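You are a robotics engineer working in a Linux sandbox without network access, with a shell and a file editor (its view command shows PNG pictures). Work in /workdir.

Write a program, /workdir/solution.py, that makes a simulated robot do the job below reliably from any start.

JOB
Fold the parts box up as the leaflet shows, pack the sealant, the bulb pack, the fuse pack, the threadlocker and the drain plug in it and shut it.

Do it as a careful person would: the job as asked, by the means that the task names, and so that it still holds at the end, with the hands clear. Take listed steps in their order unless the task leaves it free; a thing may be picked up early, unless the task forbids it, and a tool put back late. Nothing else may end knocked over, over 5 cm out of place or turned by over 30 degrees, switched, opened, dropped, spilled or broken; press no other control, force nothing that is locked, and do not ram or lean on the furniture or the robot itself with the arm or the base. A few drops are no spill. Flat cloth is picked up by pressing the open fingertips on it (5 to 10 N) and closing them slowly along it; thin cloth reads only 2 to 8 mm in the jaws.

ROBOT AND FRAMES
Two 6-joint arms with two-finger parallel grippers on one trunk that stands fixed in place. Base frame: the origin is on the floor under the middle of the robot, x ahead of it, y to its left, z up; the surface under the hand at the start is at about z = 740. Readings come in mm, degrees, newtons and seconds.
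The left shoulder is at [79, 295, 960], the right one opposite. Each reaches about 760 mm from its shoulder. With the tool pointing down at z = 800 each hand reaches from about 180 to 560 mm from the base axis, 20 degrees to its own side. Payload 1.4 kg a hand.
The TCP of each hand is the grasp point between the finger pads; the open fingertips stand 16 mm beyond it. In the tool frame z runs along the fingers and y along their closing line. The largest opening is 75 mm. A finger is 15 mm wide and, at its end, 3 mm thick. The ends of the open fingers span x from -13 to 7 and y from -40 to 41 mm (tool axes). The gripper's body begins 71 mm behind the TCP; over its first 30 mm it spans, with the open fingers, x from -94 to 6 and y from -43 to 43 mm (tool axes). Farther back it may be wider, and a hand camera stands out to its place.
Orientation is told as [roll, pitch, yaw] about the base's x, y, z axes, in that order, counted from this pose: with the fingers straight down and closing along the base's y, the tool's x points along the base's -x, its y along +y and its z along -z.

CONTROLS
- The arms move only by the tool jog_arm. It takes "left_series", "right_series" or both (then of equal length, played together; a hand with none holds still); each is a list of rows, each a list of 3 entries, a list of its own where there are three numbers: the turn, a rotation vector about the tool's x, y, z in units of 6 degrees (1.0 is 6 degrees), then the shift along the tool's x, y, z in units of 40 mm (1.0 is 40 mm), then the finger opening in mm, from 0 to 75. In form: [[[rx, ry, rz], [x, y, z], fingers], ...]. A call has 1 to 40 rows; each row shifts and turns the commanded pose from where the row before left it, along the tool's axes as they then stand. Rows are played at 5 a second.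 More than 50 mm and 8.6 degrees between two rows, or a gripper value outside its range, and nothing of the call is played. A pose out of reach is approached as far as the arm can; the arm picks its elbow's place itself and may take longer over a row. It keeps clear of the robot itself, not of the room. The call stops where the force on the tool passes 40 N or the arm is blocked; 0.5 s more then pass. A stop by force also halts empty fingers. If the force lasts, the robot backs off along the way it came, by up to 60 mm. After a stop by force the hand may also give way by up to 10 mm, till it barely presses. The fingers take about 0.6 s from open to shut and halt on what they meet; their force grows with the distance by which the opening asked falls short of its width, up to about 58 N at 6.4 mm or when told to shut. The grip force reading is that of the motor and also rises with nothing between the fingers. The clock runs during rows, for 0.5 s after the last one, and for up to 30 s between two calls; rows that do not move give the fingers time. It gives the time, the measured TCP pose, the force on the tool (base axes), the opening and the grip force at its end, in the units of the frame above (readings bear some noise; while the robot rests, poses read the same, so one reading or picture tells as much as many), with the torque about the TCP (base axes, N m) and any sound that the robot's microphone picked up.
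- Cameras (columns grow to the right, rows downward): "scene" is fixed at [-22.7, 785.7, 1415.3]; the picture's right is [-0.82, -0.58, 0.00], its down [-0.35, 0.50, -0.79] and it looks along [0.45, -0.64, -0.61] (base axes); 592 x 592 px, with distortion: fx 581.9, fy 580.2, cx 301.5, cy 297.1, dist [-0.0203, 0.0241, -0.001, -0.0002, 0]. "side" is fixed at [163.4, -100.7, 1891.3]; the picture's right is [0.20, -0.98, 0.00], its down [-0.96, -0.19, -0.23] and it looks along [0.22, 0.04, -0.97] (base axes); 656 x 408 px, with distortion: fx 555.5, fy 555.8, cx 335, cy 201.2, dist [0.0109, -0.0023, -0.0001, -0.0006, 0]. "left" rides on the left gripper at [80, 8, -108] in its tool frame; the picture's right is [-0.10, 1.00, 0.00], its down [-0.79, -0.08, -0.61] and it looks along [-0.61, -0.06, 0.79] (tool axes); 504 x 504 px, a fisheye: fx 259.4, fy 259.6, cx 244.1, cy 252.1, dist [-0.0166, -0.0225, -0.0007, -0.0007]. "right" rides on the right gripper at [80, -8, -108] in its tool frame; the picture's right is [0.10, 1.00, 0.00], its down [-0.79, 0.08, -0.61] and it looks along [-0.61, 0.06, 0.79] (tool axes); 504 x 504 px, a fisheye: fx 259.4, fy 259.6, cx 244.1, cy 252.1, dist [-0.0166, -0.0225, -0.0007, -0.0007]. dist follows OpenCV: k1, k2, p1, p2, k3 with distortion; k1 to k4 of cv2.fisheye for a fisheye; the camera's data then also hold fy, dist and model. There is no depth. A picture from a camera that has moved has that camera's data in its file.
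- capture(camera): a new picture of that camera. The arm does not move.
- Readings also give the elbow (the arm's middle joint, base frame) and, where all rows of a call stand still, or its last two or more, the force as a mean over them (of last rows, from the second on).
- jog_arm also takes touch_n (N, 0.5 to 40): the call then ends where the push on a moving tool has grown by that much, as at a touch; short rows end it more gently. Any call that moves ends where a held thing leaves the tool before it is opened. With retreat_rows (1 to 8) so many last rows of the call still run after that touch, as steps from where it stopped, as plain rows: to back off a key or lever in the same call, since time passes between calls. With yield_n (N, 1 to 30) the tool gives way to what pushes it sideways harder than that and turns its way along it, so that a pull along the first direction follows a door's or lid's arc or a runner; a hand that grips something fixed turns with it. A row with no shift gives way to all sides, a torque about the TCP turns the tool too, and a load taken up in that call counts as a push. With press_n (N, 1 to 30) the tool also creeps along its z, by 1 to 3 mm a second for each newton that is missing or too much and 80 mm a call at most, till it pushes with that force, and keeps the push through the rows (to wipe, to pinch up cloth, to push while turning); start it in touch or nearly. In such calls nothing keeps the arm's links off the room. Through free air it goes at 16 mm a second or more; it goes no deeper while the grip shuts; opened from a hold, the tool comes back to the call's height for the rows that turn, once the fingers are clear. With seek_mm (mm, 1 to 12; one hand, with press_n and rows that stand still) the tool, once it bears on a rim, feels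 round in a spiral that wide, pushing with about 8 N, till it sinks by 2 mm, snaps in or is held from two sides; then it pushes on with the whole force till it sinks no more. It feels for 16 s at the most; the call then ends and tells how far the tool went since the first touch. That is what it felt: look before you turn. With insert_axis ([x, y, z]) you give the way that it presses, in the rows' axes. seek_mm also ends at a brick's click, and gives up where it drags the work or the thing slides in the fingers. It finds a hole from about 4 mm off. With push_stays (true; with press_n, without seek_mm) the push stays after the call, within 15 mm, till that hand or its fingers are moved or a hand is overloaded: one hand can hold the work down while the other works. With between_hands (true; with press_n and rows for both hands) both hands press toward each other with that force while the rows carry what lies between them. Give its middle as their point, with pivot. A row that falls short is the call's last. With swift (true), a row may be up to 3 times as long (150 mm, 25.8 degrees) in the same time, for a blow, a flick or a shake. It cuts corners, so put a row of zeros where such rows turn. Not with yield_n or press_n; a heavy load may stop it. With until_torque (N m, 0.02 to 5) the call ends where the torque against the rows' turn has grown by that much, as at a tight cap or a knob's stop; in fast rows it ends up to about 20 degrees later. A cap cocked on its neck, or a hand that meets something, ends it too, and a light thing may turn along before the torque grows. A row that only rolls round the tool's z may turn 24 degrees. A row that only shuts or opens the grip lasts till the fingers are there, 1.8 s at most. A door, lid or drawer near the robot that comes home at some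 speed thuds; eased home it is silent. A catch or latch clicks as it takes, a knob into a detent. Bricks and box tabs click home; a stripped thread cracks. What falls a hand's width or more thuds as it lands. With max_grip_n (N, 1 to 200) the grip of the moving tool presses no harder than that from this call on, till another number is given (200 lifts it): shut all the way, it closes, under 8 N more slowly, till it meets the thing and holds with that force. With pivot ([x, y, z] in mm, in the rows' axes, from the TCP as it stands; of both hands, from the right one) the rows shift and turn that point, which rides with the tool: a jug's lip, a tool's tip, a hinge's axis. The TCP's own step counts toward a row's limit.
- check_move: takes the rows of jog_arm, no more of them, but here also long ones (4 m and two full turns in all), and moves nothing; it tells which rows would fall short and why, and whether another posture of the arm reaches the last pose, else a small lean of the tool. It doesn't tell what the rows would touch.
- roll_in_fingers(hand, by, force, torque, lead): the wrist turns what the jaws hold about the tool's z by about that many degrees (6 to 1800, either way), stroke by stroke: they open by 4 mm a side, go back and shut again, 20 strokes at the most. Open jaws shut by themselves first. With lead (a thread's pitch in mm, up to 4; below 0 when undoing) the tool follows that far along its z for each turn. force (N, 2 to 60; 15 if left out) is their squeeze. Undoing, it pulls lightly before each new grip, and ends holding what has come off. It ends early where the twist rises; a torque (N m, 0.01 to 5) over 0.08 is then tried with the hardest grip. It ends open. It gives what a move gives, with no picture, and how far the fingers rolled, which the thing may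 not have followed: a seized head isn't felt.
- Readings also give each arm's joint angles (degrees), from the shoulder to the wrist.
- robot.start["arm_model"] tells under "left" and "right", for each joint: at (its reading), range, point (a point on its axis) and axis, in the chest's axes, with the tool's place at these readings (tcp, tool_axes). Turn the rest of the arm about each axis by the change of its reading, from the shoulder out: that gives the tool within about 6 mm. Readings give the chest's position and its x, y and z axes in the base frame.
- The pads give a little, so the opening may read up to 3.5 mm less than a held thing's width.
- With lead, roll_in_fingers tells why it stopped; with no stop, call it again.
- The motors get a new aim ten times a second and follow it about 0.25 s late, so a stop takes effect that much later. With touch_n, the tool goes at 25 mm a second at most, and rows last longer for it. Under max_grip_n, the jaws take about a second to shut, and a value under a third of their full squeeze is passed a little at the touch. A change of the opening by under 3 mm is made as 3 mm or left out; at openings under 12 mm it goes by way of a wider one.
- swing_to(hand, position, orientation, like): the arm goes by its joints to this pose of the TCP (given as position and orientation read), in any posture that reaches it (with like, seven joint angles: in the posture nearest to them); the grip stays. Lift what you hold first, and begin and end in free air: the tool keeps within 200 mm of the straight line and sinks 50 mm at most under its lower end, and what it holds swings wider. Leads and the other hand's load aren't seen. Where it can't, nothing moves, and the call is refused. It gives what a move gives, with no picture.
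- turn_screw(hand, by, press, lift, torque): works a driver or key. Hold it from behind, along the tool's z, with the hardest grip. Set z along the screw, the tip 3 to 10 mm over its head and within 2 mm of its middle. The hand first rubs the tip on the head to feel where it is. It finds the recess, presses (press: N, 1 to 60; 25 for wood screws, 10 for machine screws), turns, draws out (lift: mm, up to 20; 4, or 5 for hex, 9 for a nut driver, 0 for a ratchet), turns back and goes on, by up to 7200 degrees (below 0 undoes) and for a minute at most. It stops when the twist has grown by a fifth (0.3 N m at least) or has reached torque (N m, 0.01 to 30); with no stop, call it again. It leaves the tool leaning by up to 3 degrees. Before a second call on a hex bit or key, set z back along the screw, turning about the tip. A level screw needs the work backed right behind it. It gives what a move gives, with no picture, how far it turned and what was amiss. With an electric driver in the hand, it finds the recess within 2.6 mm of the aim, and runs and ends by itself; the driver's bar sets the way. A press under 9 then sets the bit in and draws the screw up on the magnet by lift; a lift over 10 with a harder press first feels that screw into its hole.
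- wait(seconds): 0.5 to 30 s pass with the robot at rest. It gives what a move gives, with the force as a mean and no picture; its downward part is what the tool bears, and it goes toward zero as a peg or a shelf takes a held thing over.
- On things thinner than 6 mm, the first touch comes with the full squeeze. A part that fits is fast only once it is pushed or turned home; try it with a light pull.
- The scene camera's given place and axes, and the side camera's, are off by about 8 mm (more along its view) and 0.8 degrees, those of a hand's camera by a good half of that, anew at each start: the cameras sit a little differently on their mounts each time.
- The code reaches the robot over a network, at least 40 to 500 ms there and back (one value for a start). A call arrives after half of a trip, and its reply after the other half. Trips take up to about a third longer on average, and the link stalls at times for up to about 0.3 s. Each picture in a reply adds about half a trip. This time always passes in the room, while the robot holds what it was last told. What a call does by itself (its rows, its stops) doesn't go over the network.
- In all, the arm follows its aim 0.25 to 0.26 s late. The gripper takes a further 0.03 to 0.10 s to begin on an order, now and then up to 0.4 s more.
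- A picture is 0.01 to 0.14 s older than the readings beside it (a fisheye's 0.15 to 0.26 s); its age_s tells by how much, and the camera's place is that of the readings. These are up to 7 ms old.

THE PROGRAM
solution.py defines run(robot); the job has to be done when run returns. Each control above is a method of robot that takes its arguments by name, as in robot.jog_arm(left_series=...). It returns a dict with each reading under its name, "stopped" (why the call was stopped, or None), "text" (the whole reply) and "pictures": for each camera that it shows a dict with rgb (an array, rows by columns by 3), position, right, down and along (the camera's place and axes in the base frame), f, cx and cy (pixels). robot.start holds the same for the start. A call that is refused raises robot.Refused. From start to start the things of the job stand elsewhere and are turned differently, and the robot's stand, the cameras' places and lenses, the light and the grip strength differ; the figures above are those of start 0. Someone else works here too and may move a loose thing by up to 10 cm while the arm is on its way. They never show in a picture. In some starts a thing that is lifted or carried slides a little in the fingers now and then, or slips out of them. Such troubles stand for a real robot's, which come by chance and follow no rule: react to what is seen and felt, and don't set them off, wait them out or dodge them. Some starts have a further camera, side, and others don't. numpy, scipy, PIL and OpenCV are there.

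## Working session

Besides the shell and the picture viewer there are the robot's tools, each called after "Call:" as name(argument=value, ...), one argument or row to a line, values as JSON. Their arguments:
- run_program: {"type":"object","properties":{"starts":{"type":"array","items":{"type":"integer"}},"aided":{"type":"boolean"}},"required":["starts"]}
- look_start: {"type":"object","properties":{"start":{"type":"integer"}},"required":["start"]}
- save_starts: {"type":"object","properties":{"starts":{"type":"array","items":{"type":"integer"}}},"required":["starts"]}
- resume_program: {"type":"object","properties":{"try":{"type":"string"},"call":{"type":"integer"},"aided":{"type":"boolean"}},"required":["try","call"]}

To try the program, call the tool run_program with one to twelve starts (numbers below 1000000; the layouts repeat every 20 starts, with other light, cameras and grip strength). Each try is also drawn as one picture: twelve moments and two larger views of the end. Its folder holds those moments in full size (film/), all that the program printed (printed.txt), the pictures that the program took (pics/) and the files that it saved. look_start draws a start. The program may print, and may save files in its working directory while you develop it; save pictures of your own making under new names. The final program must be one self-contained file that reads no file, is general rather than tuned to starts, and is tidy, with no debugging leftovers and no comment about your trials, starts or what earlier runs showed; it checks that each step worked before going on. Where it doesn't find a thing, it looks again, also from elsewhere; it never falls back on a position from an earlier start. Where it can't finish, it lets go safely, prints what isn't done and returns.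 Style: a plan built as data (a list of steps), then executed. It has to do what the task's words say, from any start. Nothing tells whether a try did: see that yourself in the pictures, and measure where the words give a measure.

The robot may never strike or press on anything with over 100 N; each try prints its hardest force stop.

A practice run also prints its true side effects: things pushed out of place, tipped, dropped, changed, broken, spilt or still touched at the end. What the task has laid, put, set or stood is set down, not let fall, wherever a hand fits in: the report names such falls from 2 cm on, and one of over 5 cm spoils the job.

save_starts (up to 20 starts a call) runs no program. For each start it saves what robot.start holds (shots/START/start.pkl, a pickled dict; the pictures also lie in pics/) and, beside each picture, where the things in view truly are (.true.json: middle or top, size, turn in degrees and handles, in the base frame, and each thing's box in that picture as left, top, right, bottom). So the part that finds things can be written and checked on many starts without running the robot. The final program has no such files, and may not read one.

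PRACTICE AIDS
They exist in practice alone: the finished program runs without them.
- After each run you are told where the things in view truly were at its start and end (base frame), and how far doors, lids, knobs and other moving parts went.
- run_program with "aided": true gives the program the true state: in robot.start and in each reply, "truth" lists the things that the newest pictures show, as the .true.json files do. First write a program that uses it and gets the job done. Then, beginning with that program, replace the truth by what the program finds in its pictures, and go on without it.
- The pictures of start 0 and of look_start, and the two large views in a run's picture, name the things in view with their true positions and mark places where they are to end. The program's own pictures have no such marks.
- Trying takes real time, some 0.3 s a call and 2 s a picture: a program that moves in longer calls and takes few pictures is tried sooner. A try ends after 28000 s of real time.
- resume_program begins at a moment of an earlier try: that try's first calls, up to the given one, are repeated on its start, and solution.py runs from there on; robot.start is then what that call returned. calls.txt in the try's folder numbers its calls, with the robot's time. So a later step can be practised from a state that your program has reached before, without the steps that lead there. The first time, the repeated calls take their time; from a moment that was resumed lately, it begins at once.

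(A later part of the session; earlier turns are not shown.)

```bash
cd /workdir && cat src/p5_bench.py && cat src/p4_motion.py
```

```text
# ---------------------------------------------------------------- the work place

Block = namedtuple("Block", "low high pose")

# Places to look from, for the left hand: the fingertips' x, y and height, then yaw, pitch and roll.
PARKED = (330, 330, 200, 0, 0, 0)
LOOKOUT = (290, 330, 215, 0, 22, 0)
TOUR = [(300, 400, 190, 20, 30, 0), (280, 120, 220, 0, 22, 0), (410, 160, 170, 80, -20, -20), (400, 0, 130, 75, 20, -45),
        (410, 40, 130, -25, 15, 35), (370, 80, 120, -45, 30, -45), (360, 190, 120, -60, 30, 25),
        (380, 60, 180, -80, -10, 40), (410, 80, 120, -90, 20, -15)]
SECOND_TOUR = [(340, 480, 200, 45, 25, 0), (420, 400, 190, 10, 25, 0), (400, 260, 220, 0, 15, 0), (360, 130, 220, -30, 15, 0)]
OVER_BOX = [(0, 20, 160, -70, 15, 0), (10, 110, 200, -25, 5, 0), (-20, 220, 170, -50, 20, 0), (-20, 300, 170, -60, 25, 0)]
UNSEEN = [Block(vec(520, -350, 740), vec(900, 350, 860), None), Block(vec(560, -350, 740), vec(900, 350, 1030), None)]


def looking(arm, x, y, height, yaw, pitch, roll):
    return hand_pose((x, y * arm.side, TABLE + height), yaw * arm.side, pitch, roll * arm.side)


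def stand_blocks(pose):
    return [Block(vec(-4, -STAND_HALF, 0), vec(160, STAND_HALF, 12), pose),
            Block(vec(0, -STAND_HALF, 0), vec(120, STAND_HALF, STAND_LENGTH), pose @ frame(ry(STAND_LEAN), (8, 0, 0)))]


def thing_block(name, pose):
    kind = KINDS[name]
    half = vec(kind.length / 2 + abs(kind.grip), kind.width / 2, 0)
    return Block(-half, half + kind.height * Z, pose)


def carried(balls, pose):
    return np.c_[apply(pose, balls[:, :3]), balls[:, 3]]


class Bench:
    """The hands together with what is known of the things round them."""

    def __init__(self, robot):
        self.hands = Hands(robot)
        self.arms = self.hands.arms
        self.box = None
        self.fixtures = UNSEEN                          # blocks to keep off
        self.table_edge = 0.0
        self.things = {}                                # the pose of each, with its origin under the place to grip
        self.random = np.random.default_rng(1)

    # ---- moving

    def gap_to_things(self, balls, but=None):
        return min((gap_to_block(balls, *thing_block(name, pose)) for name, pose in self.things.items() if name != but),
                   default=999)

    def gap_to_fixtures(self, balls):
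        return min(gap_to_block(balls, *block) for block in self.fixtures)

    def room(self, arm, q, opening):
        """How much more room than needed the arm has: to the other arm, the chest, the table and the rest."""
        balls = np.vstack([carried(arm.load, arm.pose_at(q)), arm.balls_at(q, opening)])
        hand = balls[:len(arm.load) + HAND_BALL_COUNT + 4]
        lowest = (hand[:, 2] - hand[:, 3]).min() - TABLE
        return vec(gap_to_balls(balls, self.hands.other(arm).balls()) - 28, arm.room_at_chest(q, opening) - 10,
                   lowest - 25, self.gap_to_fixtures(balls) - 22, self.gap_to_things(hand) - 14 if lowest < 50 else 99,
                   self.box.gap(hand) - 22 if self.box and lowest < 290 else 99)

    def route(self, arm, goal, opening):
        """Joint angles that lead to the goal without touching anything."""
        start = arm.reach(arm.aim)[0]
        need = np.minimum(0, np.minimum(self.room(arm, start, opening), self.room(arm, goal, opening)) - 3)

        def line(a, b):
            return np.linspace(a, b, int(abs(a - b).max() / 3.5) + 2)[1:]

        def moved(q, shift):
            return joints_for(arm.side, shifted(forward(arm.side, q), shift))

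        def clear(q, shift=np.zeros(3)):
            q, margin = moved(q, shift)
            return margin > 0.5 and (self.room(arm, q, opening) >= need).all()

        def free(*corners):
            return all(clear(q) for a, b in zip(corners, corners[1:]) for q in self.random.permutation(line(a, b)))

        def drawn_off(q, reach):
            drawn, margin = moved(q, self.random.normal(vec(0, 0.3 * arm.side, 0.7) * reach, 0.4 * reach))
            return drawn if margin > 1 and free(q, drawn) else q

        straight = [start, *line(start, goal)]
        lifts = [next((lift for lift in range(0, 90, 8) if clear(q, lift * Z)), 0) for q in straight]
        hopping = [moved(q, max(lifts[max(0, k - 1):k + 2]) * Z)[0] for k, q in enumerate(straight)] + [goal]
        if free(start, *hopping):
            return hopping
        for attempt in range(120):
            first, last = (drawn_off(q, 50 + 2 * attempt) for q in (start, goal))
            if free(first, last):
                return np.vstack([line(start, first), line(first, last), line(last, goal)])
        raise Trouble(f"the {arm.name} arm has no free way to {np.round(arm.pose_at(goal)[:3, 3])}")

    def travel(self, arm, way, still=0, step=45):
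        """A quick move through free air."""
        opening = arm.opening if way.opening is None else way.opening
        route = [arm.reach(arm.aim)[0], *self.route(arm, arm.joints(way.pose), max(opening, arm.opening, arm.width))]
        ways = [Way(arm.pose_at(q), way.opening) for last, q in zip(route, route[1:]) if norm(q - last) > 0.01]
        self.hands.move({arm: ways or [way]}, step=step, rotation=8, still=still)

    def move(self, arm, *ways, **options):
        self.hands.move({arm: ways}, **options)

    def go_to(self, arm, *place):
        pose = looking(arm, *place)
        if norm(pose - arm.aim) > 1:
            self.travel(arm, Way(pose, 14), still=2)

    def back_off(self, arm):
        """Takes off any force, lets go, and draws the fingers out along their length."""
        here = arm.pose
        if arm.lean.any():
            self.move(arm, Way(arm.aim))
        self.move(arm, Way(arm.aim, min(75, arm.width + 12) if arm.opening < arm.width else None), still=2, max_grip_n=200)
        arm.load = NO_BALLS
        if self.room(arm, arm.reach(here)[0], arm.width).min() < 0:
            outs = [shifted(here, far * unit(lift * Z - here[:3, 2])) for far in (70, 50, 30, 15) for lift in (0, 1, 9)]
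            self.move(arm, *[Way(out) for out in outs if self.leeway(arm, out, arm.opening) > -6][:1], step=12)

    def leeway(self, arm, pose, opening):
        """How far a pose stays within the arm's reach and off chest, fixtures and table (below 0: not enough)."""
        q, margin = arm.reach(pose)
        if margin < 0:
            return 2 * margin - 8
        balls = arm.balls_at(q, opening)
        lowest = (balls[:, 2] - balls[:, 3])[FINGER_BALL_COUNT:].min() - TABLE
        return min(2 * margin - 8, arm.room_at_chest(q, opening) - 4, self.gap_to_fixtures(balls) - 8, lowest - 10)

    # ---- looking

    def shoot(self, arm):
        picture = self.hands.robot.capture(camera=arm.name)["pictures"][arm.name]
        arm.read = joints_for(arm.side, camera_pose(picture) @ inverse(arm.told_camera))[0]
        return Shot(arm, picture, {each: (each.read, each.width) for each in self.arms.values()})

    def tour(self, places):
        """Each hand in turn takes a picture from each of the places."""
        shots, arms = [], sorted(self.arms.values(), key=lambda arm: -abs(arm.pose[1, 3]))
        for arm in arms:
            self.go_to(arm, *LOOKOUT)
        for arm in arms:
            for place in [*places, LOOKOUT]:
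                self.go_to(arm, *place)
                shots.append(self.shoot(arm))
        return shots

    def survey(self):
        """Finds the flat blank, learns from it where the hands truly are, and finds all the rest."""
        shots = []
        for places in (TOUR, SECOND_TOUR):
            shots += self.tour(places)
            box = find_blank(shots)
            if len(calibrate(list(self.arms.values()), shots, box)) >= 0.6 * len(shots):
                break
        else:
            raise Trouble("the flat parts box is not to be seen")
        views = list(map(view_of, shots))
        stand = find_stand(views)
        self.box, self.table_edge = box, find_table_edge(views)
        self.fixtures = UNSEEN if stand is None else stand_blocks(stand)
        for name in KINDS:
            if not self.spot(name, high_views(shots), FAR_TABLE):
                shots += self.tour(SECOND_TOUR)
                if not self.spot(name, high_views(shots), FAR_TABLE):
                    raise Trouble(f"the {name} is not to be seen")

    def spot(self, name, views, grid):
        """Looks for a thing in the views and notes its pose. Tells whether it was found."""
        taken = [(pose[:3, 3], KINDS[other].width / 2 + 18) for other, pose in self.things.items() if other != name]
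        quality, pose = search_thing(KINDS[name], views, grid, taken)
        if name in self.things:                         # most likely it still lies as it did
            known = self.things[name]
            staying = fit_thing(KINDS[name], views, apply(known, -KINDS[name].grip * X), heading(known))
            quality, pose = staying if staying[0] > max(0.35, 0.8 * quality) else (quality, pose)
        if quality > 0.35:
            self.things[name] = pose @ frame(None, KINDS[name].grip * X)
        return quality > 0.35

    def sees_box(self, view, states):
        """Corrects the box's place and creases by a view; it is in one of the states, or else as it was."""
        fit = max((fit_creases(self.box, view, state) for state in states or [{}]), key=lambda fit: edge_score(fit.box, view))
        if fit.found < 20 or fit.share < 0.6 or max(fit.doubt.values(), default=0) > 8:
            return False
        yaw = heading(fit.box.pose @ inverse(self.box.pose))
        self.box.pose = frame(rz(yaw) @ self.box.pose[:3, :3], (*fit.box.pose[:2, 3], TABLE))
        self.box.angles = fit.box.angles
        return True

    def look_down_on_box(self, arm, choice=0):
        """Brings the hand to the first, or a later, of the places over the box that are clear."""
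        x, y = np.clip(self.box.pose[:2, 3] * (1, arm.side), (330, -40), (410, 150))
        top = placed(self.box.frames(), RIM_PANEL, RIM_POINT)[:, 2].max() - TABLE
        poses = [looking(arm, x + ahead, y + aside, max(height, top + 40), *lean) for ahead, aside, height, *lean in OVER_BOX]
        poses.sort(key=lambda pose: -min(0, arm.reach(pose)[1] - 2, *self.room(arm, arm.reach(pose)[0], 14)))
        self.travel(arm, Way(poses[choice], 14), still=2)

    def measure(self, arm, states=()):
        """Looks at the box from where the hand is, and from elsewhere if that is not clear."""
        if self.sees_box(view_of(self.shoot(arm)), states):
            return
        views, known = [], self.box.pose
        for choice in (0, 1):
            self.look_down_on_box(arm, choice)
            views.append(view_of(self.shoot(arm)))
            if self.sees_box(views[-1], states):
                return
        self.box.pose = search_box(self.box, views, range(-40, 41, 3)).pose
        if not any(self.sees_box(view, states) for view in views):
            self.box.pose = known
            raise Trouble("the box does not look as it should")

    def approach(self, arm, way_of):
        """Travels to a waypoint that goes by the box's place, and checks that place from there."""
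        before = self.box.pose[:3, 3]
        self.travel(arm, way_of(), still=2)
        self.measure(arm)
        if norm(self.box.pose[:3, 3] - before) > 25:
            raise Trouble("the box has been moved")
        if norm(way_of().pose - arm.aim) > 4:
            self.travel(arm, way_of())


# ---------------------------------------------------------------- moving the arms

# A waypoint: the true pose, the opening, the force to put on the work at the tool's point `at`,
# and a set-off of the joints on top of that.
Way = namedtuple("Way", "pose opening force at trim", defaults=(None, (0, 0, 0), fingertip(), 0))
ROW_LIMIT = (48, 8.3)
NO_BALLS = np.zeros((0, 4))
FRICTION = vec(0.27, 0.64, 0.64, 0.5, 0.5, 0.35)        # how far each joint trails its command


def read_pose(reply, name):
    roll, pitch, yaw = reply[name + "_orientation"]
    return frame(rz(yaw) @ ry(pitch) @ rx(roll) @ FINGERS_DOWN, reply[name + "_position"])


class Arm:
    """One arm. Its joints are soft, so each command is set off for friction and for the force wanted."""

    def __init__(self, name, reply):
        self.name, self.side = name, SIDE[name]
        self.told_camera = inverse(read_pose(reply, name)) @ camera_pose(reply["pictures"][name])
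        self.usual = joints_for(self.side, frame(FINGERS_DOWN, (345, 295 * self.side, 935)))[0]
        self.set_errors(np.zeros(15))
        self.heading = np.zeros(6)                      # which way each joint last went
        self.lean = np.zeros(6)                         # joint set-off that makes the force
        self.opening = 75.0
        self.load = NO_BALLS                            # balls round what it carries, in the tool frame
        self.note(reply)
        self.sent = read_pose(reply, name)
        self.aim = self.pose

    def set_errors(self, errors):
        """Takes the joints' offsets, the camera's on its mount and the tool's shift in the usual posture."""
        self.errors, self.offsets, self.camera = errors, errors[:6], self.told_camera @ small_move(errors[6:12])
        self.root = errors[12:] + (forward(self.side, self.usual) - forward(self.side, self.usual + self.offsets))[:3, 3]

    def note(self, reply):
        self.read = joints_for(self.side, read_pose(reply, self.name))[0]
        self.force = np.array(reply[self.name + "_contact_force"])
        self.width = reply[self.name + "_grip_width"]

    def pose_at(self, q):
        return shifted(forward(self.side, q), self.root)

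    def balls_at(self, q, opening):
        return arm_balls(self.side, q, opening) + (*self.root, 0)

    @property
    def pose(self):
        return self.pose_at(self.read + self.offsets)

    def balls(self):
        return self.balls_at(self.read + self.offsets, self.width)

    def room_at_chest(self, q, opening):
        """How far the arm stays from where the robot, going by its own readings, would stop it."""
        balls = arm_balls(self.side, q - self.offsets, opening)
        gripper, rest = np.split(balls, [FINGER_BALL_COUNT + 9])
        return min(gap_to_block(gripper, *CHEST_PLATE) - 20, gap_to_block(rest, *CHEST_PLATE) - 13)

    def off_chest(self, target, opening):
        """The nearest command ahead of this one that the robot does not stop for its chest's sake."""
        for ahead in range(0, 40, 2):
            if self.room_at_chest(joints_for(self.side, shifted(target, ahead * X))[0] + self.offsets, opening) > 0:
                break
        return shifted(target, ahead * X)

    def reach(self, pose):
        """The true joint angles for a pose, and how far they stay from their ends."""
        return joints_for(self.side, shifted(pose, -self.root))

    def miss(self, way):
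        return norm(apply(self.pose, way.at) - apply(way.pose, way.at))

    def joints(self, pose):
        q, margin = self.reach(pose)
        if margin < 0.5:
            raise Trouble(f"the {self.name} arm does not reach {np.round(pose[:3, 3])}")
        return q

    def commands(self, ways, step, rotation):
        """The poses and openings to command along the waypoints; the arm's aim moves on to the last one."""
        aim, lean, opening, heading, last = self.aim, self.lean, self.opening, self.heading, self.sent
        previous, commands = self.reach(aim)[0] + lean, []
        for way in ways:
            torque = jacobian(self.side, self.joints(way.pose), way.at).T @ np.asarray(way.force, float)
            new_lean = np.degrees(torque / JOINT_STIFFNESS) + way.trim
            new_opening = opening if way.opening is None else min(75, way.opening)
            if new_opening > opening and opening == self.opening < self.width - 4:
                opening = max(new_opening, self.width)  # out of a grip the fingers open at once
            count = max(steps_between(aim, way.pose, step, rotation), math.ceil(abs(new_lean - lean).max() / 2.5))
            for k, pose in enumerate(between(aim, way.pose, count, way.at), 1):
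                q = self.joints(pose) + lean + (new_lean - lean) * k / count
                heading = np.clip(heading + (q - previous) / 0.15, -1, 1)
                previous = q
                command = np.clip(q - self.offsets + heading * FRICTION, *(JOINT_RANGE + (1, -1)).T)
                command[2] = max(command[2], ELBOW_BEND + 12)
                fingers = float(opening + (new_opening - opening) * k / count)
                target = self.off_chest(forward(self.side, command), max(fingers, self.width))
                commands += [(part, fingers) for part in between(last, target, steps_between(last, target, *ROW_LIMIT))]
                last = target
            aim, lean, opening = way.pose, new_lean, new_opening
        self.aim, self.lean, self.opening, self.heading = aim, lean, opening, heading
        return commands or [(last, float(opening))]

    def way_back(self, pose, fingers):
        return [(part, float(fingers)) for part in between(self.sent, pose, steps_between(self.sent, pose, 20, 4))]

    def row(self, pose, fingers):
        move, self.sent = inverse(self.sent) @ pose, pose
        return [(turn_of(move[:3, :3]) / 6).tolist(), (move[:3, 3] / 40).tolist(), fingers]


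class Hands:
    """Both arms and the link to the robot."""

    def __init__(self, robot):
        self.robot = robot
        self.arms = {name: Arm(name, robot.start) for name in SIDE}
        self.heard = ""

    def other(self, arm):
        return self.arms["left" if arm.name == "right" else "right"]

    def note(self, reply):
        for arm in self.arms.values():
            arm.note(reply)
        self.heard += str(reply.get("heard") or "")

    def play(self, queues, **options):
        """Plays up to 40 commands an arm. Gives why it was cut short, if it was."""
        series = {arm.name + "_series": [arm.row(*command) for command in queue] for arm, queue in queues.items()}
        try:
            reply = self.robot.jog_arm(**series, **options)
            short = next((str(reply[key]) for key in reply if "out of reach" in key), None)
        except self.robot.Refused as refusal:
            reply, short = self.robot.wait(seconds=0.5), str(refusal)
        self.note(reply)
        if reply["stopped"]:                            # the robot now aims both arms at where they are
            pressing = {arm: arm.sent for arm in self.arms.values() if arm not in queues and arm.lean.any()}
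            for arm in self.arms.values():
                arm.sent = read_pose(reply, arm.name)
            for arm, wanted in pressing.items():
                self.play({arm: arm.way_back(wanted, arm.opening)})
        elif short:
            for arm in queues:
                self.aim_anew(arm, reply)
        return reply["stopped"] or short

    def aim_anew(self, arm, reply):
        """Has the robot aim an arm at where it is, so that the next rows start from a known pose."""
        arm.sent = read_pose(reply, arm.name)
        with suppress(self.robot.Refused):
            self.robot.swing_to(hand=arm.name, position=reply[arm.name + "_position"],
                                orientation=reply[arm.name + "_orientation"])

    def move(self, paths, step=8.0, rotation=5.0, still=0, **options):
        """Takes each arm along its waypoints, `step` mm a row, then stands for `still` rows."""
        queues = {arm: arm.commands(ways, step, rotation) for arm, ways in paths.items()}
        while any(queues.values()):
            count = max(map(len, queues.values())) + still
            queues, still = {arm: queue + queue[-1:] * (count - len(queue)) for arm, queue in queues.items()}, 0
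            why = self.play({arm: queue[:40] for arm, queue in queues.items()}, **options)
            row = re.search(r"row (\d+)", why or "")
            if not why:
                queues = {arm: queue[40:] for arm, queue in queues.items()}
            elif "left the tool" in why and row and not any(len(arm.load) for arm in queues):
                done = int(row[1])
                queues = {arm: arm.way_back(*queue[done - 1]) + queue[done:] for arm, queue in queues.items()}
            else:
                for arm in queues:
                    arm.aim, arm.lean, arm.heading = arm.pose, np.zeros(6), np.zeros(6)
                raise Trouble(f"a move was cut short: {why}")

    def track(self, arm, ways, within=2.5, times=3, trim=0, **options):
        """Goes from waypoint to waypoint and works off what the arm falls short of each; gives the set-off reached."""
        for way in ways:
            for _ in range(times):
                self.move({arm: [way._replace(trim=trim)]}, **options)
                trim = trim + 0.8 * (arm.joints(way.pose) - arm.read - arm.offsets)
                if arm.miss(way) < within:
                    break
        return trim
```

```bash
cd /workdir/dev && cat dj.py && cat ck1.py && cat cracks.py && cat notable.py && cat step.py
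```

```text
"""development wrapper: logs, truth comparison, resume, dry runs"""
from lib import *
import glob,copy,traceback,time,builtins
import lib
NOTES=[]
def note(*a): NOTES.append(' '.join(str(x) for x in a))
def r1(v): return np.round(v).astype(int).tolist() if np.ndim(v) else int(round(v))
class Tap2(Tap):
    def __init__(s,r): super().__init__(r);s.truth={};s.fresh={};s.base=0;s.clock=0
    def __getattr__(s,n):
        def f(**k):
            r=getattr(s.r,n)(**k);s.clock=r.get('clock',s.clock)
            q={a:b for a,b in r.items() if a!='text'}
            if n=='capture':
                q['pictures']={c:dict(p,rgb=cv2.imencode('.jpg',p['rgb'],[1,97,cv2.IMWRITE_JPEG_SAMPLING_FACTOR,cv2.IMWRITE_JPEG_SAMPLING_FACTOR_444])[1]) for c,p in r['pictures'].items()}
                s.fresh={t['name']:t for t in r.get('truth',[])};s.truth.update(s.fresh)
            fr=[f'{f.name}:{f.lineno}' for f in traceback.extract_stack() if f.name not in('move','travel','f','play','track','<module>')][-1]
            s.log.append((n,dict(k,at=fr,extra=s.extra() if s.extra else None),q))
            if r.get('heard'): note('   SOUND',s.n,r['heard'])
            if r.get('stopped'): note('   STOP',s.n,fr,r['stopped'][:150])
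            return r
        return f
    @property
    def n(s): return s.base+len(s.log)-1
def sees(self,view,states,f=Bench.sees_box):
    tap=self.hands.robot;fits=[];fb=lib.fit_creases
    lib.fit_creases=lambda *a,**k:fits.append(fb(*a,**k)) or fits[-1]
    before=Box(self.box.pose,dict(self.box.angles))
    spans={n:v for s in states for n,v in s.items() if np.ndim(v)}
    try: ok=f(self,view,states)
    finally: lib.fit_creases=fb
    if len(fits)>1: note('     scores',[r1(edge_score(x.box,view)) for x in fits]);fits.sort(key=lambda x:edge_score(x.box,view))
    F=fits[-1];T=Box(self.box.pose);got=truth_into(T,tap.fresh.values());e=F.box.pose[:2,3]-T.pose[:2,3]
    tap.log[-1][1].update(before=before,spans=spans,states=states,after=F.box,ok=ok)
    bad=[n for n in got if n in spans or abs(got[n]-F.box.angles[n])>5 and abs(F.box.angles[n]-before.angles[n])>3]
    if spans or not ok or bad or norm(e)>3.5:
        note(f"  #{tap.n} {'ok' if ok else 'NO'} {F.found}/{F.share:.2f}",*(['e',r1(e)] if norm(e)>2.5 else []),*[f"{short(n)}{F.box.angles[n]:.0f}"+(f"({got[n]:.0f})" if n in got else '')+(f"~{F.doubt[n]:.0f}" if F.doubt.get(n,0)>3 else '') for n in HINGED if n in spans or n in bad])
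    return ok
def spot(self,name,views,grid,f=Bench.spot):
    tap=self.hands.robot;q=[];st=lib.search_thing
    lib.search_thing=lambda *a,**k:q.append(st(*a,**k)) or q[-1]
    try: ok=f(self,name,views,grid)
    finally: lib.search_thing=st
    t=tap.truth.get(name);o=f"  #{tap.n} {name[:4]} {q[0][0]:.2f}"
    if ok:
        P=self.things[name];o+=f" at {r1(P[:2,3])}"
        if t: o+=f" e{r1(P[:2,3]-apply(frame(rz(t['yaw']),t['centre']),(KINDS[name].grip,0,0))[:2])} {wrapped(heading(P)-t['yaw'],180) if name!='drain plug' else 0:.0f}"
    elif t: o+=f" MISSED {r1(t['centre'])}"
    if len(views)<3 or not ok: note(o)
    return ok
class DJ(Job):
    def attempt(s,step):
        tap=s.bench.hands.robot;i=PLAN.index(step)
        if not isinstance(tap.r,Fake):
            s.bench.hands.robot=None;hold=s.hold;s.hold=[k for k,v in vars(lib).items() if v is hold and k.isupper()][0] if hold else None
            s.states=None;st=pickle.dumps(s);s.bench.hands.robot=tap;s.hold=hold;STATES[tap.n]=(i,st)
        b=s.bench.box
        note(f"[{i}] @{tap.n} t{tap.clock:.0f} {step.title}",*([r1(b.pose[:2,3]),r1(wrapped(heading(b.pose),180))] if b else []))
        ok=super().attempt(step)
        if step.title=='look round' and ok: note('  stand',r1(s.bench.fixtures[0].pose[:2,3]) if s.bench.fixtures[0].pose is not None else None,'edge',s.bench.table_edge,'station',r1(s.folder.station[:2,3]),{n[:4]:r1(p[:2,3]) for n,p in s.bench.things.items()})
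        if not ok: note('  FAILED');FAILS.append(i)
        return ok
STATES={};FAILS=[]
def dev_run(robot,stop=None,resume=None,plan=None,finish=True):
    Bench.sees_box=sees;Bench.spot=spot;tap=Tap2(robot);index=0
    lib.print=lambda *a:note('  !',*a)
    if resume:
        run,call=resume;index,st=pickle.load(open(glob.glob(f'/workdir/runs/{run}')[0]+'/states.pkl','rb'))[call];job=pickle.loads(st);job.bench.hands.robot=tap
        job.hold=getattr(lib,job.hold) if job.hold else None;tap.base=call
    else: job=DJ(tap)
    b=job.bench
    tap.extra=lambda:dict(arms={h:{k:getattr(a,k) for k in('sent','aim','lean','errors','read','width','opening','told_camera')} for h,a in b.arms.items()},box=b.box and Box(b.box.pose.copy(),dict(b.box.angles)),things=dict(b.things))
    left=None
    try:
        left=job.work(PLAN[index:stop]) if plan is None else plan(job)
        if finish: job.finish()
    except Exception: note(traceback.format_exc()[-900:]);print(NOTES[-1])
    finally:
        open('notes.txt','w').write('\n'.join(NOTES)+'\n');pickle.dump((tap.base,tap.log),open('log2.pkl','wb'));pickle.dump(STATES,open('states.pkl','wb'))
        print('fails',FAILS,'left',left and left[0].title,'t',round(tap.clock))
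from dj import *
def probe(job,name='near side',role='front',along=-60,yaw=90,pitch=0,press=27,inward=0.27,grip=17,behind=9,first=-3.5,stages=((3,),(6,),(9,),(12,),(12,),(12,),(15,18),(21,24),(27,30),(33,36),(39,42))):
    self=job.folder;arm=self.arms[role];b=job.bench;tap=b.hands.robot
    b.go_to(b.hands.other(arm),*PARKED)
    panel = PANELS[name]
    out, axis = panel.outward, fold_axis(name)
    span = panel.length + behind
    inner = -np.sign(rz(yaw)[:, 1] @ out)
    point = panel.hinge + abs(axis) * along - behind * out + Z * (CARD / 2 - 1)
    def rolled(by, opening, height=0, force=0, command=None):
        at = fingertip(inner, opening) + vec(6 * (pitch > 0), 0, 0)
        pose = about(point, axis, by + first) @ hand_pose(point, yaw, pitch, at=at)
        return self.way(shifted(pose, Z * height), opening if command is None else command, -force * (Z + inward * out), at)
    def tell(tag):
        r=tap.log[-1][2];B=inverse(b.box.pose);f=apply(B@arm.pose,[fingertip(inner,arm.width),fingertip(-inner,arm.width)]);u=(f-panel.hinge)@out
        F=B[:3,:3]@arm.force;g=r[arm.name+'_finger_force']
        c=tap.capture(camera=arm.name);T=Box(b.box.pose);got=truth_into(T,c['truth'])
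        print(f"{tag}: in {u[0]:.1f} z{f[0,2]:.1f} out {u[1]-panel.length:.1f} z{f[1,2]:.1f} w{arm.width} g{g:.0f} F{F@out:.0f},{F[2]:.0f} -> {got.get(name,-99):.1f} #{tap.n}")
    wide, tight = min(75, span + 7), span - 3
    b.approach(arm, lambda: rolled(6, wide, 35))
    b.move(arm, rolled(6, wide, 9), step=20)
    b.move(arm, rolled(4, wide), rolled(0, wide, force=press), step=4);tell('down')
    b.move(arm, rolled(0, tight, force=press, command=0), still=4, max_grip_n=grip);tell('shut')
    for st in stages:
        b.move(arm, *(rolled(by, tight, force=press, command=0) for by in st), step=12);tell(st[-1])
        if arm.width<35: break
    angle=st[-1]
    b.move(arm, rolled(angle, tight, force=press, command=wide), rolled(angle, wide), rolled(max(0,angle - 10), wide, 50), step=15, still=2, max_grip_n=200);tell('end')
from lg import *
import os
R={}
for d in sorted(sum((glob.glob('/workdir/runs/'+p+'*') for p in sys.argv[2:]),[])):
    if not os.path.exists(d+'/log2.pkl'): continue
    L=load2(d.split('/')[-1])
    for i,(n,k,r) in L.items():
        if n=='jog_arm' and k['at'].startswith('break_crease') and k.get('max_grip_n',200)<100:
            h='left' if 'left_series' in k else 'right';j=i
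            while j in L and L[j][0]!='capture': j+=1
            if j not in L or 'spans' not in L[j][1]: continue
            name=list(L[j][1]['spans'])[0];P=PANELS[name];B=inverse(k['extra']['box'].pose);o=[]
            for c in range(i-1,j-1):
                a=arms_of(L[c][1],L[c][2])[h];f=apply(B@a.pose,[fingertip(1,a.width),fingertip(-1,a.width)]);u=(f-P.hinge)@P.outward;s=np.argsort(u);F=B[:3,:3]@a.force
                o.append(f"{u[s[0]]:5.1f} {u[s[1]]-P.length:5.1f} dz{f[s[1],2]-f[s[0],2]:4.1f} w{a.width:.0f} g{L[c][2][h+'_finger_force']:2.0f} F{F@P.outward:3.0f}")
            T=Box(k['extra']['box'].pose);g=truth_into(T,L[j][2].get('truth',[]))
            R.setdefault(name,[]).append(f"{d[14:].replace('_start','.'):7s}"+' |'.join(o[int(os.environ.get('K',1)):])+f" -> {g.get(name,-1):.0f}")
for n in R:
    if short(n) in sys.argv[1].split(','): print(n);print('\n'.join(R[n]))
"""nt.py RUNPREFIX : the notable lines of notes"""
import sys,glob,re
for d in sorted(glob.glob('/workdir/runs/'+sys.argv[1]+'*')):
    print('==',d.split('/')[-1]);head=None;vals=[];n=0
    for l in open(d+'/notes.txt'):
        l=l.rstrip()
        if l.startswith('['): head=l;continue
        e=re.search(r' e ?\[(-?\d+), (-?\d+)\]',l);big=e and max(abs(int(e[1])),abs(int(e[2])))>6
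        if re.search('NO |FAILED|!|MISSED|Trace|Error|SOUND',l) or big or 'STOP' in l and 'roll_front' not in l:
            n+=1
            if n>(int(sys.argv[2]) if sys.argv[2:] else 14): continue
            if head: print(head[:60]);head=None
            print(l[:170])
        elif ' ok ' in l: vals+=re.findall(r'[A-Za-z]+-?\d+\(-?\d+\)',l)
    print('  ',' '.join(v for v in vals if not re.search(r'E-',v))[:700])
"""step.py RUN index [occurrence] : the calls of one plan step"""
import sys,re,glob,subprocess
d=sorted(glob.glob('/workdir/runs/'+sys.argv[1]))[-1];H=[(int(m[1]),int(m[2])) for l in open(d+'/notes.txt') if (m:=re.match(r'\[(\d+)\] @(\d+)',l))]+[(0,9999)]
k=[j for j,h in enumerate(H) if h[0]==int(sys.argv[2])][int(sys.argv[3]) if sys.argv[3:] else 0]
subprocess.run(['python','lg.py',sys.argv[1],str(H[k][1]+1),str(H[k+1][1])]+sys.argv[4:])
```

```bash
cd /workdir/dev && grep -A8 '^\[9\]' ../runs/080_start17/notes.txt | head -40; echo; grep -A8 '^\[9\]' ../runs/080_start11/notes.txt | head -30; grep -n "lead\|^\[1\]" ../runs/080_start17/notes.txt | head; python - <<'E'
import pickle
base,log=pickle.load(open('/workdir/runs/080_start17/log2.pkl','rb')) if False else (0,[])
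E
cat lg.py | head -40
```

```text
[9] @226 t551 fold up the near side [362, -37] 0
  #234 ok 101/0.88 e [-4, 2]
     scores [46, 47]
  #247 ok 129/0.93 e [-2, 1] NS16(12) NFE0(0) NBE0(0)
     scores [63, 63]
  #249 ok 212/0.94 NS17(12)~4 NFE0 NBE0(0)
  FAILED
[9] @249 t613 fold up the near side [367, -35] 0
     scores [55, 22]
  #262 ok 127/0.92 e [-2, 2] NS96(95) NFE-39(-40) NBE-42(-42)
[10] @262 t655 turn in the far back ear [368, -36] 1
  #278 ok 167/0.96 FBE87(86)
[11] @278 t696 turn in the near back ear [370, -40] 1
  #288 ok 214/0.98 NBE87(87)
[12] @288 t724 turn in the far front ear [366, -37] 2
  #305 ok 153/0.96 FFE87(86)

[9] @170 t435 fold up the near side [376, -39] 0
     scores [53, 55]
  #190 ok 127/0.97 e [-1, 3] NS20(18) NFE0(0) NBE0(0)
     scores [85, 85]
  #192 ok 240/0.98 e [0, 3] NS21(18)~4 NFE0 NBE0(0)
  FAILED
[9] @192 t496 fold up the near side [380, -38] 0
     scores [62, 29]
  #211 ok 123/0.96 e [-1, 3] NS96(95) NFE-38(-39) NBE-40(-41)
[10] @211 t544 turn in the far back ear [380, -38] 0
  #229 ok 171/0.98 FBE87(86)
[11] @229 t594 turn in the near back ear [383, -42] 0
  #239 ok 203/1.00 NBE87(86)
[12] @239 t622 turn in the far front ear [381, -40] 0
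  #256 ok 175/0.96 e [-1, 2] FFE80(79)
3:[1] @42 t107 make room and bring the blank near [294, -48] -8
"""lg.py run lo hi : jog calls;  lg.py run lo hi pics [W]: pictures with fitted edges"""
from dj import *
from vt import draw,sheet
def load2(run):
    d=sorted(glob.glob('/workdir/runs/'+run) or glob.glob('/workdir/runs/'+run+'*'))[-1];base,log=pickle.load(open(d+'/log2.pkl','rb'));return {base+i:e for i,e in enumerate(log) if i}
def arms_of(k,r=None):
    out={}
    for h,x in k['extra']['arms'].items():
        a=Arm.__new__(Arm);a.name=h;a.side=SIDE[h];a.__dict__.update(x);a.load=NO_BALLS;a.usual=joints_for(a.side,frame(FINGERS_DOWN,(345,295*a.side,935)))[0];a.set_errors(x['errors']);out[h]=a
        if r and h+'_position' in r: a.note(r)
    return out
def view_at(e):
    n,k,r=e;A=arms_of(k);a=A[k['camera']];p=dict(r['pictures'][a.name]);p['rgb']=cv2.imdecode(p['rgb'],1)
    a.read=joints_for(a.side,camera_pose(p)@inverse(a.told_camera))[0]
    return view_of(Shot(a,p,{x:(x.read,x.width) for x in A.values()}))
def truth_box(e):
    T=Box(e[1]['extra']['box'].pose,dict(e[1]['extra']['box'].angles));T.angles.update(truth_into(T,e[2].get('truth',[])));return T
if __name__=='__main__':
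    L=load2(sys.argv[1]);lo,hi=int(sys.argv[2]),int(sys.argv[3]);ims=[]
    for i in range(lo,hi+1):
        if i not in L: continue
        n,k,r=L[i]
        if len(sys.argv)>4:
            if n=='capture' and k['camera'] in SIDE:
                W=int(sys.argv[5]) if len(sys.argv)>5 else 400;v=view_at(L[i])
                if sys.argv[4]=='raw':
                    m=cv2.resize(v.lens['rgb'][::-1,::-1,::-1],(W,W),interpolation=cv2.INTER_CUBIC).copy();cv2.putText(m,str(i),(5,18),0,.6,(0,255,255),2);ims.append(m)
                else: ims.append(draw(v,k.get('after') or k['extra']['box'],W,str(i)))
        elif n=='jog_arm':
            A=arms_of(k,r);B=inverse(k['extra']['box'].pose)
            for h,a in A.items():
                if h+'_series' in k:
                    T=B@a.pose;f=apply(T,[fingertip(1,a.width),fingertip(-1,a.width)]);m=apply(T,fingertip())-apply(B@a.aim,fingertip())
                    print(i,k['at'],h[0],len(k[h+'_series']),np.round(f[0],1),np.round(f[1],1),'miss',r1(m),'F',r1(B[:3,:3]@a.force),'w',a.width,r[h+'_finger_force'],(r['stopped'] or '')[:60],[str(v)[:90] for q,v in r.items() if 'reach' in q] or '',r.get('heard',''))
        elif n=='capture':
            T=Box(k['extra']['box'].pose);g=truth_into(T,r.get('truth',[]));print(i,'cap',k['camera'][0],'true',r1(T.pose[:2,3]),r1(heading(T.pose)),'est',np.round(k.get('after',k['extra']['box']).pose[:3,3],1),{short(n):r1(v) for n,v in g.items() if abs(v)>2})
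    if ims: sheet(ims,min(len(ims),1600//ims[0].shape[0]))
```

```bash
cd /workdir/dev && python step.py 080_start11 9 0 | tail -16; echo; python step.py 080_start11 9 1 | tail -14
```

```text
176 press_card:1347 l 7 [ 4.1 60.9  1.7] [-20.2  60.9   2.3] miss [-8, 5, -4] F [-2, 1, 24] w 24.3 0.0   
177 approach:1230 r 21 [-167.8  -51.8   60.4] [-94.5 -48.8  53.7] miss [-6, -1, 2] F [2, 0, 0] w 73.7 0.0   
178 cap r true [379, -40] 0 est [378.4 -37.1 739.9] {'NS': 16, 'FS': 95, 'FBE': -43}
179 fold_over:1431 r 4 [-172.7  -54.    13.3] [-99.5 -51.1   5.7] miss [-11, -3, 2] F [0, -2, 6] w 73.7 0.1   
180 fold_over:1432 r 13 [-69.4 -44.9  54.1] [  4.2 -42.7  57.5] miss [32, 5, 8] F [-4, 0, 1] w 73.7 0.1   
181 fold_over:1434 r 3 [-63.7 -47.9  40.6] [  9.9 -45.5  44.2] miss [31, 2, 5] F [-5, -1, 1] w 73.7 0.1   
182 fold_over:1434 r 1 [-91.6 -51.9  38.6] [-17.9 -49.7  36. ] miss [3, -2, -1] F [4, 0, -2] w 73.7 0.0   
183 fold_over:1434 r 2 [-90.  -52.7  33.5] [-16.5 -50.   29.2] miss [-5, -2, -3] F [-5, -1, 1] w 73.7 0.1   
184 fold_over:1434 r 1 [-84.9 -50.4  35.6] [-11.3 -48.   32.3] miss [0, 0, -1] F [-1, 0, -3] w 73.7 0.0   
185 fold_over:1434 r 3 [-87.6 -54.   28.4] [-14.2 -51.8  22.3] miss [-12, -4, -5] F [-3, 0, 2] w 73.7 0.0   
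186 fold_over:1434 r 1 [-78.3 -50.8  30.6] [ -4.7 -48.4  26.7] miss [-3, -1, -2] F [-1, 0, -1] w 73.7 0.0   
187 fold_over:1436 r 8 [-51.4 -70.6   3.5] [ 22.6 -67.8   4.2] miss [14, -20, -17] F [-7, -1, 10] w 74.1 1.4   
189 fold_over:1442 r 17 [-121.5  -51.1   88.7] [-48.2 -48.2  81.7] miss [-4, -1, -2] F [0, -1, -2] w 73.7 0.1   
190 cap r true [380, -41] 0 est [379.5 -37.7 739.6] {'NS': 18, 'FS': 95, 'FBE': -43}
191 look_down_on_box:1210 r 15 [ -7.5 -18.3 154.5] [  5.7 -23.1 153.9] miss [-1, -1, -6] F [-3, -3, -2] w 14.1 0.1   
192 cap r true [380, -41] 0 est [379.6 -37.8 739.1] {'FS': 95, 'FBE': -43, 'NS': 18, 'NWi': 16, 'FWi': 18}

197 fold_over:1434 r 3 [-89.3 -49.7  42.9] [-14.9 -47.2  38.9] miss [5, 1, 3] F [-7, 0, 3] w 74.5 1.3   
198 fold_over:1434 r 1 [-89.3 -48.2  40.6] [-14.8 -45.9  38.6] miss [5, 2, 2] F [1, 0, 3] w 74.5 1.0   
199 fold_over:1434 r 1 [-92.  -48.8  41. ] [-17.6 -46.4  38.8] miss [3, 1, 2] F [1, 1, 1] w 74.5 1.4   
200 fold_over:1434 r 2 [-94.  -51.9  33. ] [-19.7 -49.1  28.1] miss [-9, -1, -4] F [-4, 1, 2] w 74.5 1.4   
201 fold_over:1434 r 1 [-93.4 -52.3  33.2] [-19.1 -49.6  28.2] miss [-8, -2, -4] F [-5, 1, 0] w 74.5 1.8   
202 fold_over:1434 r 1 [-92.3 -52.5  33.5] [-17.6 -49.9  28.5] miss [-7, -2, -4] F [-6, 1, -1] w 74.9 1.8   
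203 fold_over:1434 r 3 [-89.  -52.9  32.2] [-14.5 -50.7  25.5] miss [-13, -3, -2] F [-8, -1, 4] w 74.9 2.3   
204 fold_over:1434 r 1 [-82.  -53.   28.8] [ -7.4 -51.1  23.3] miss [-6, -3, -5] F [-9, -1, 4] w 74.9 2.1   
205 fold_over:1434 r 1 [-81.  -52.9  29.2] [ -6.3 -50.6  24.3] miss [-5, -3, -4] F [-7, 0, -2] w 74.9 2.9   
206 fold_over:1436 r 8 [-74.2 -54.5  21.2] [  0.2 -52.1  13.6] miss [-8, -4, -4] F [-8, 0, 17] w 74.9 2.8   
207 fold_over:1440 r 3 [-72.8 -54.7  19.2] [  1.7 -51.9  12.2] miss [-7, -4, -5] F [-8, 1, 19] w 74.9 3.3   
208 fold_over:1440 r 3 [-71.5 -55.3  17.1] [  3.1 -52.1  10.8] miss [-5, -5, -7] F [-5, 1, 21] w 74.9 3.3   
210 fold_over:1442 r 19 [-121.   -51.3   88.9] [-46.9 -48.7  81.8] miss [-3, -1, -2] F [0, 0, -2] w 74.5 0.0   
211 cap r true [381, -41] 0 est [380.2 -38.4 739.8] {'NFE': -39, 'NS': 95, 'FS': 95, 'NBE': -41, 'FBE': -43}
```

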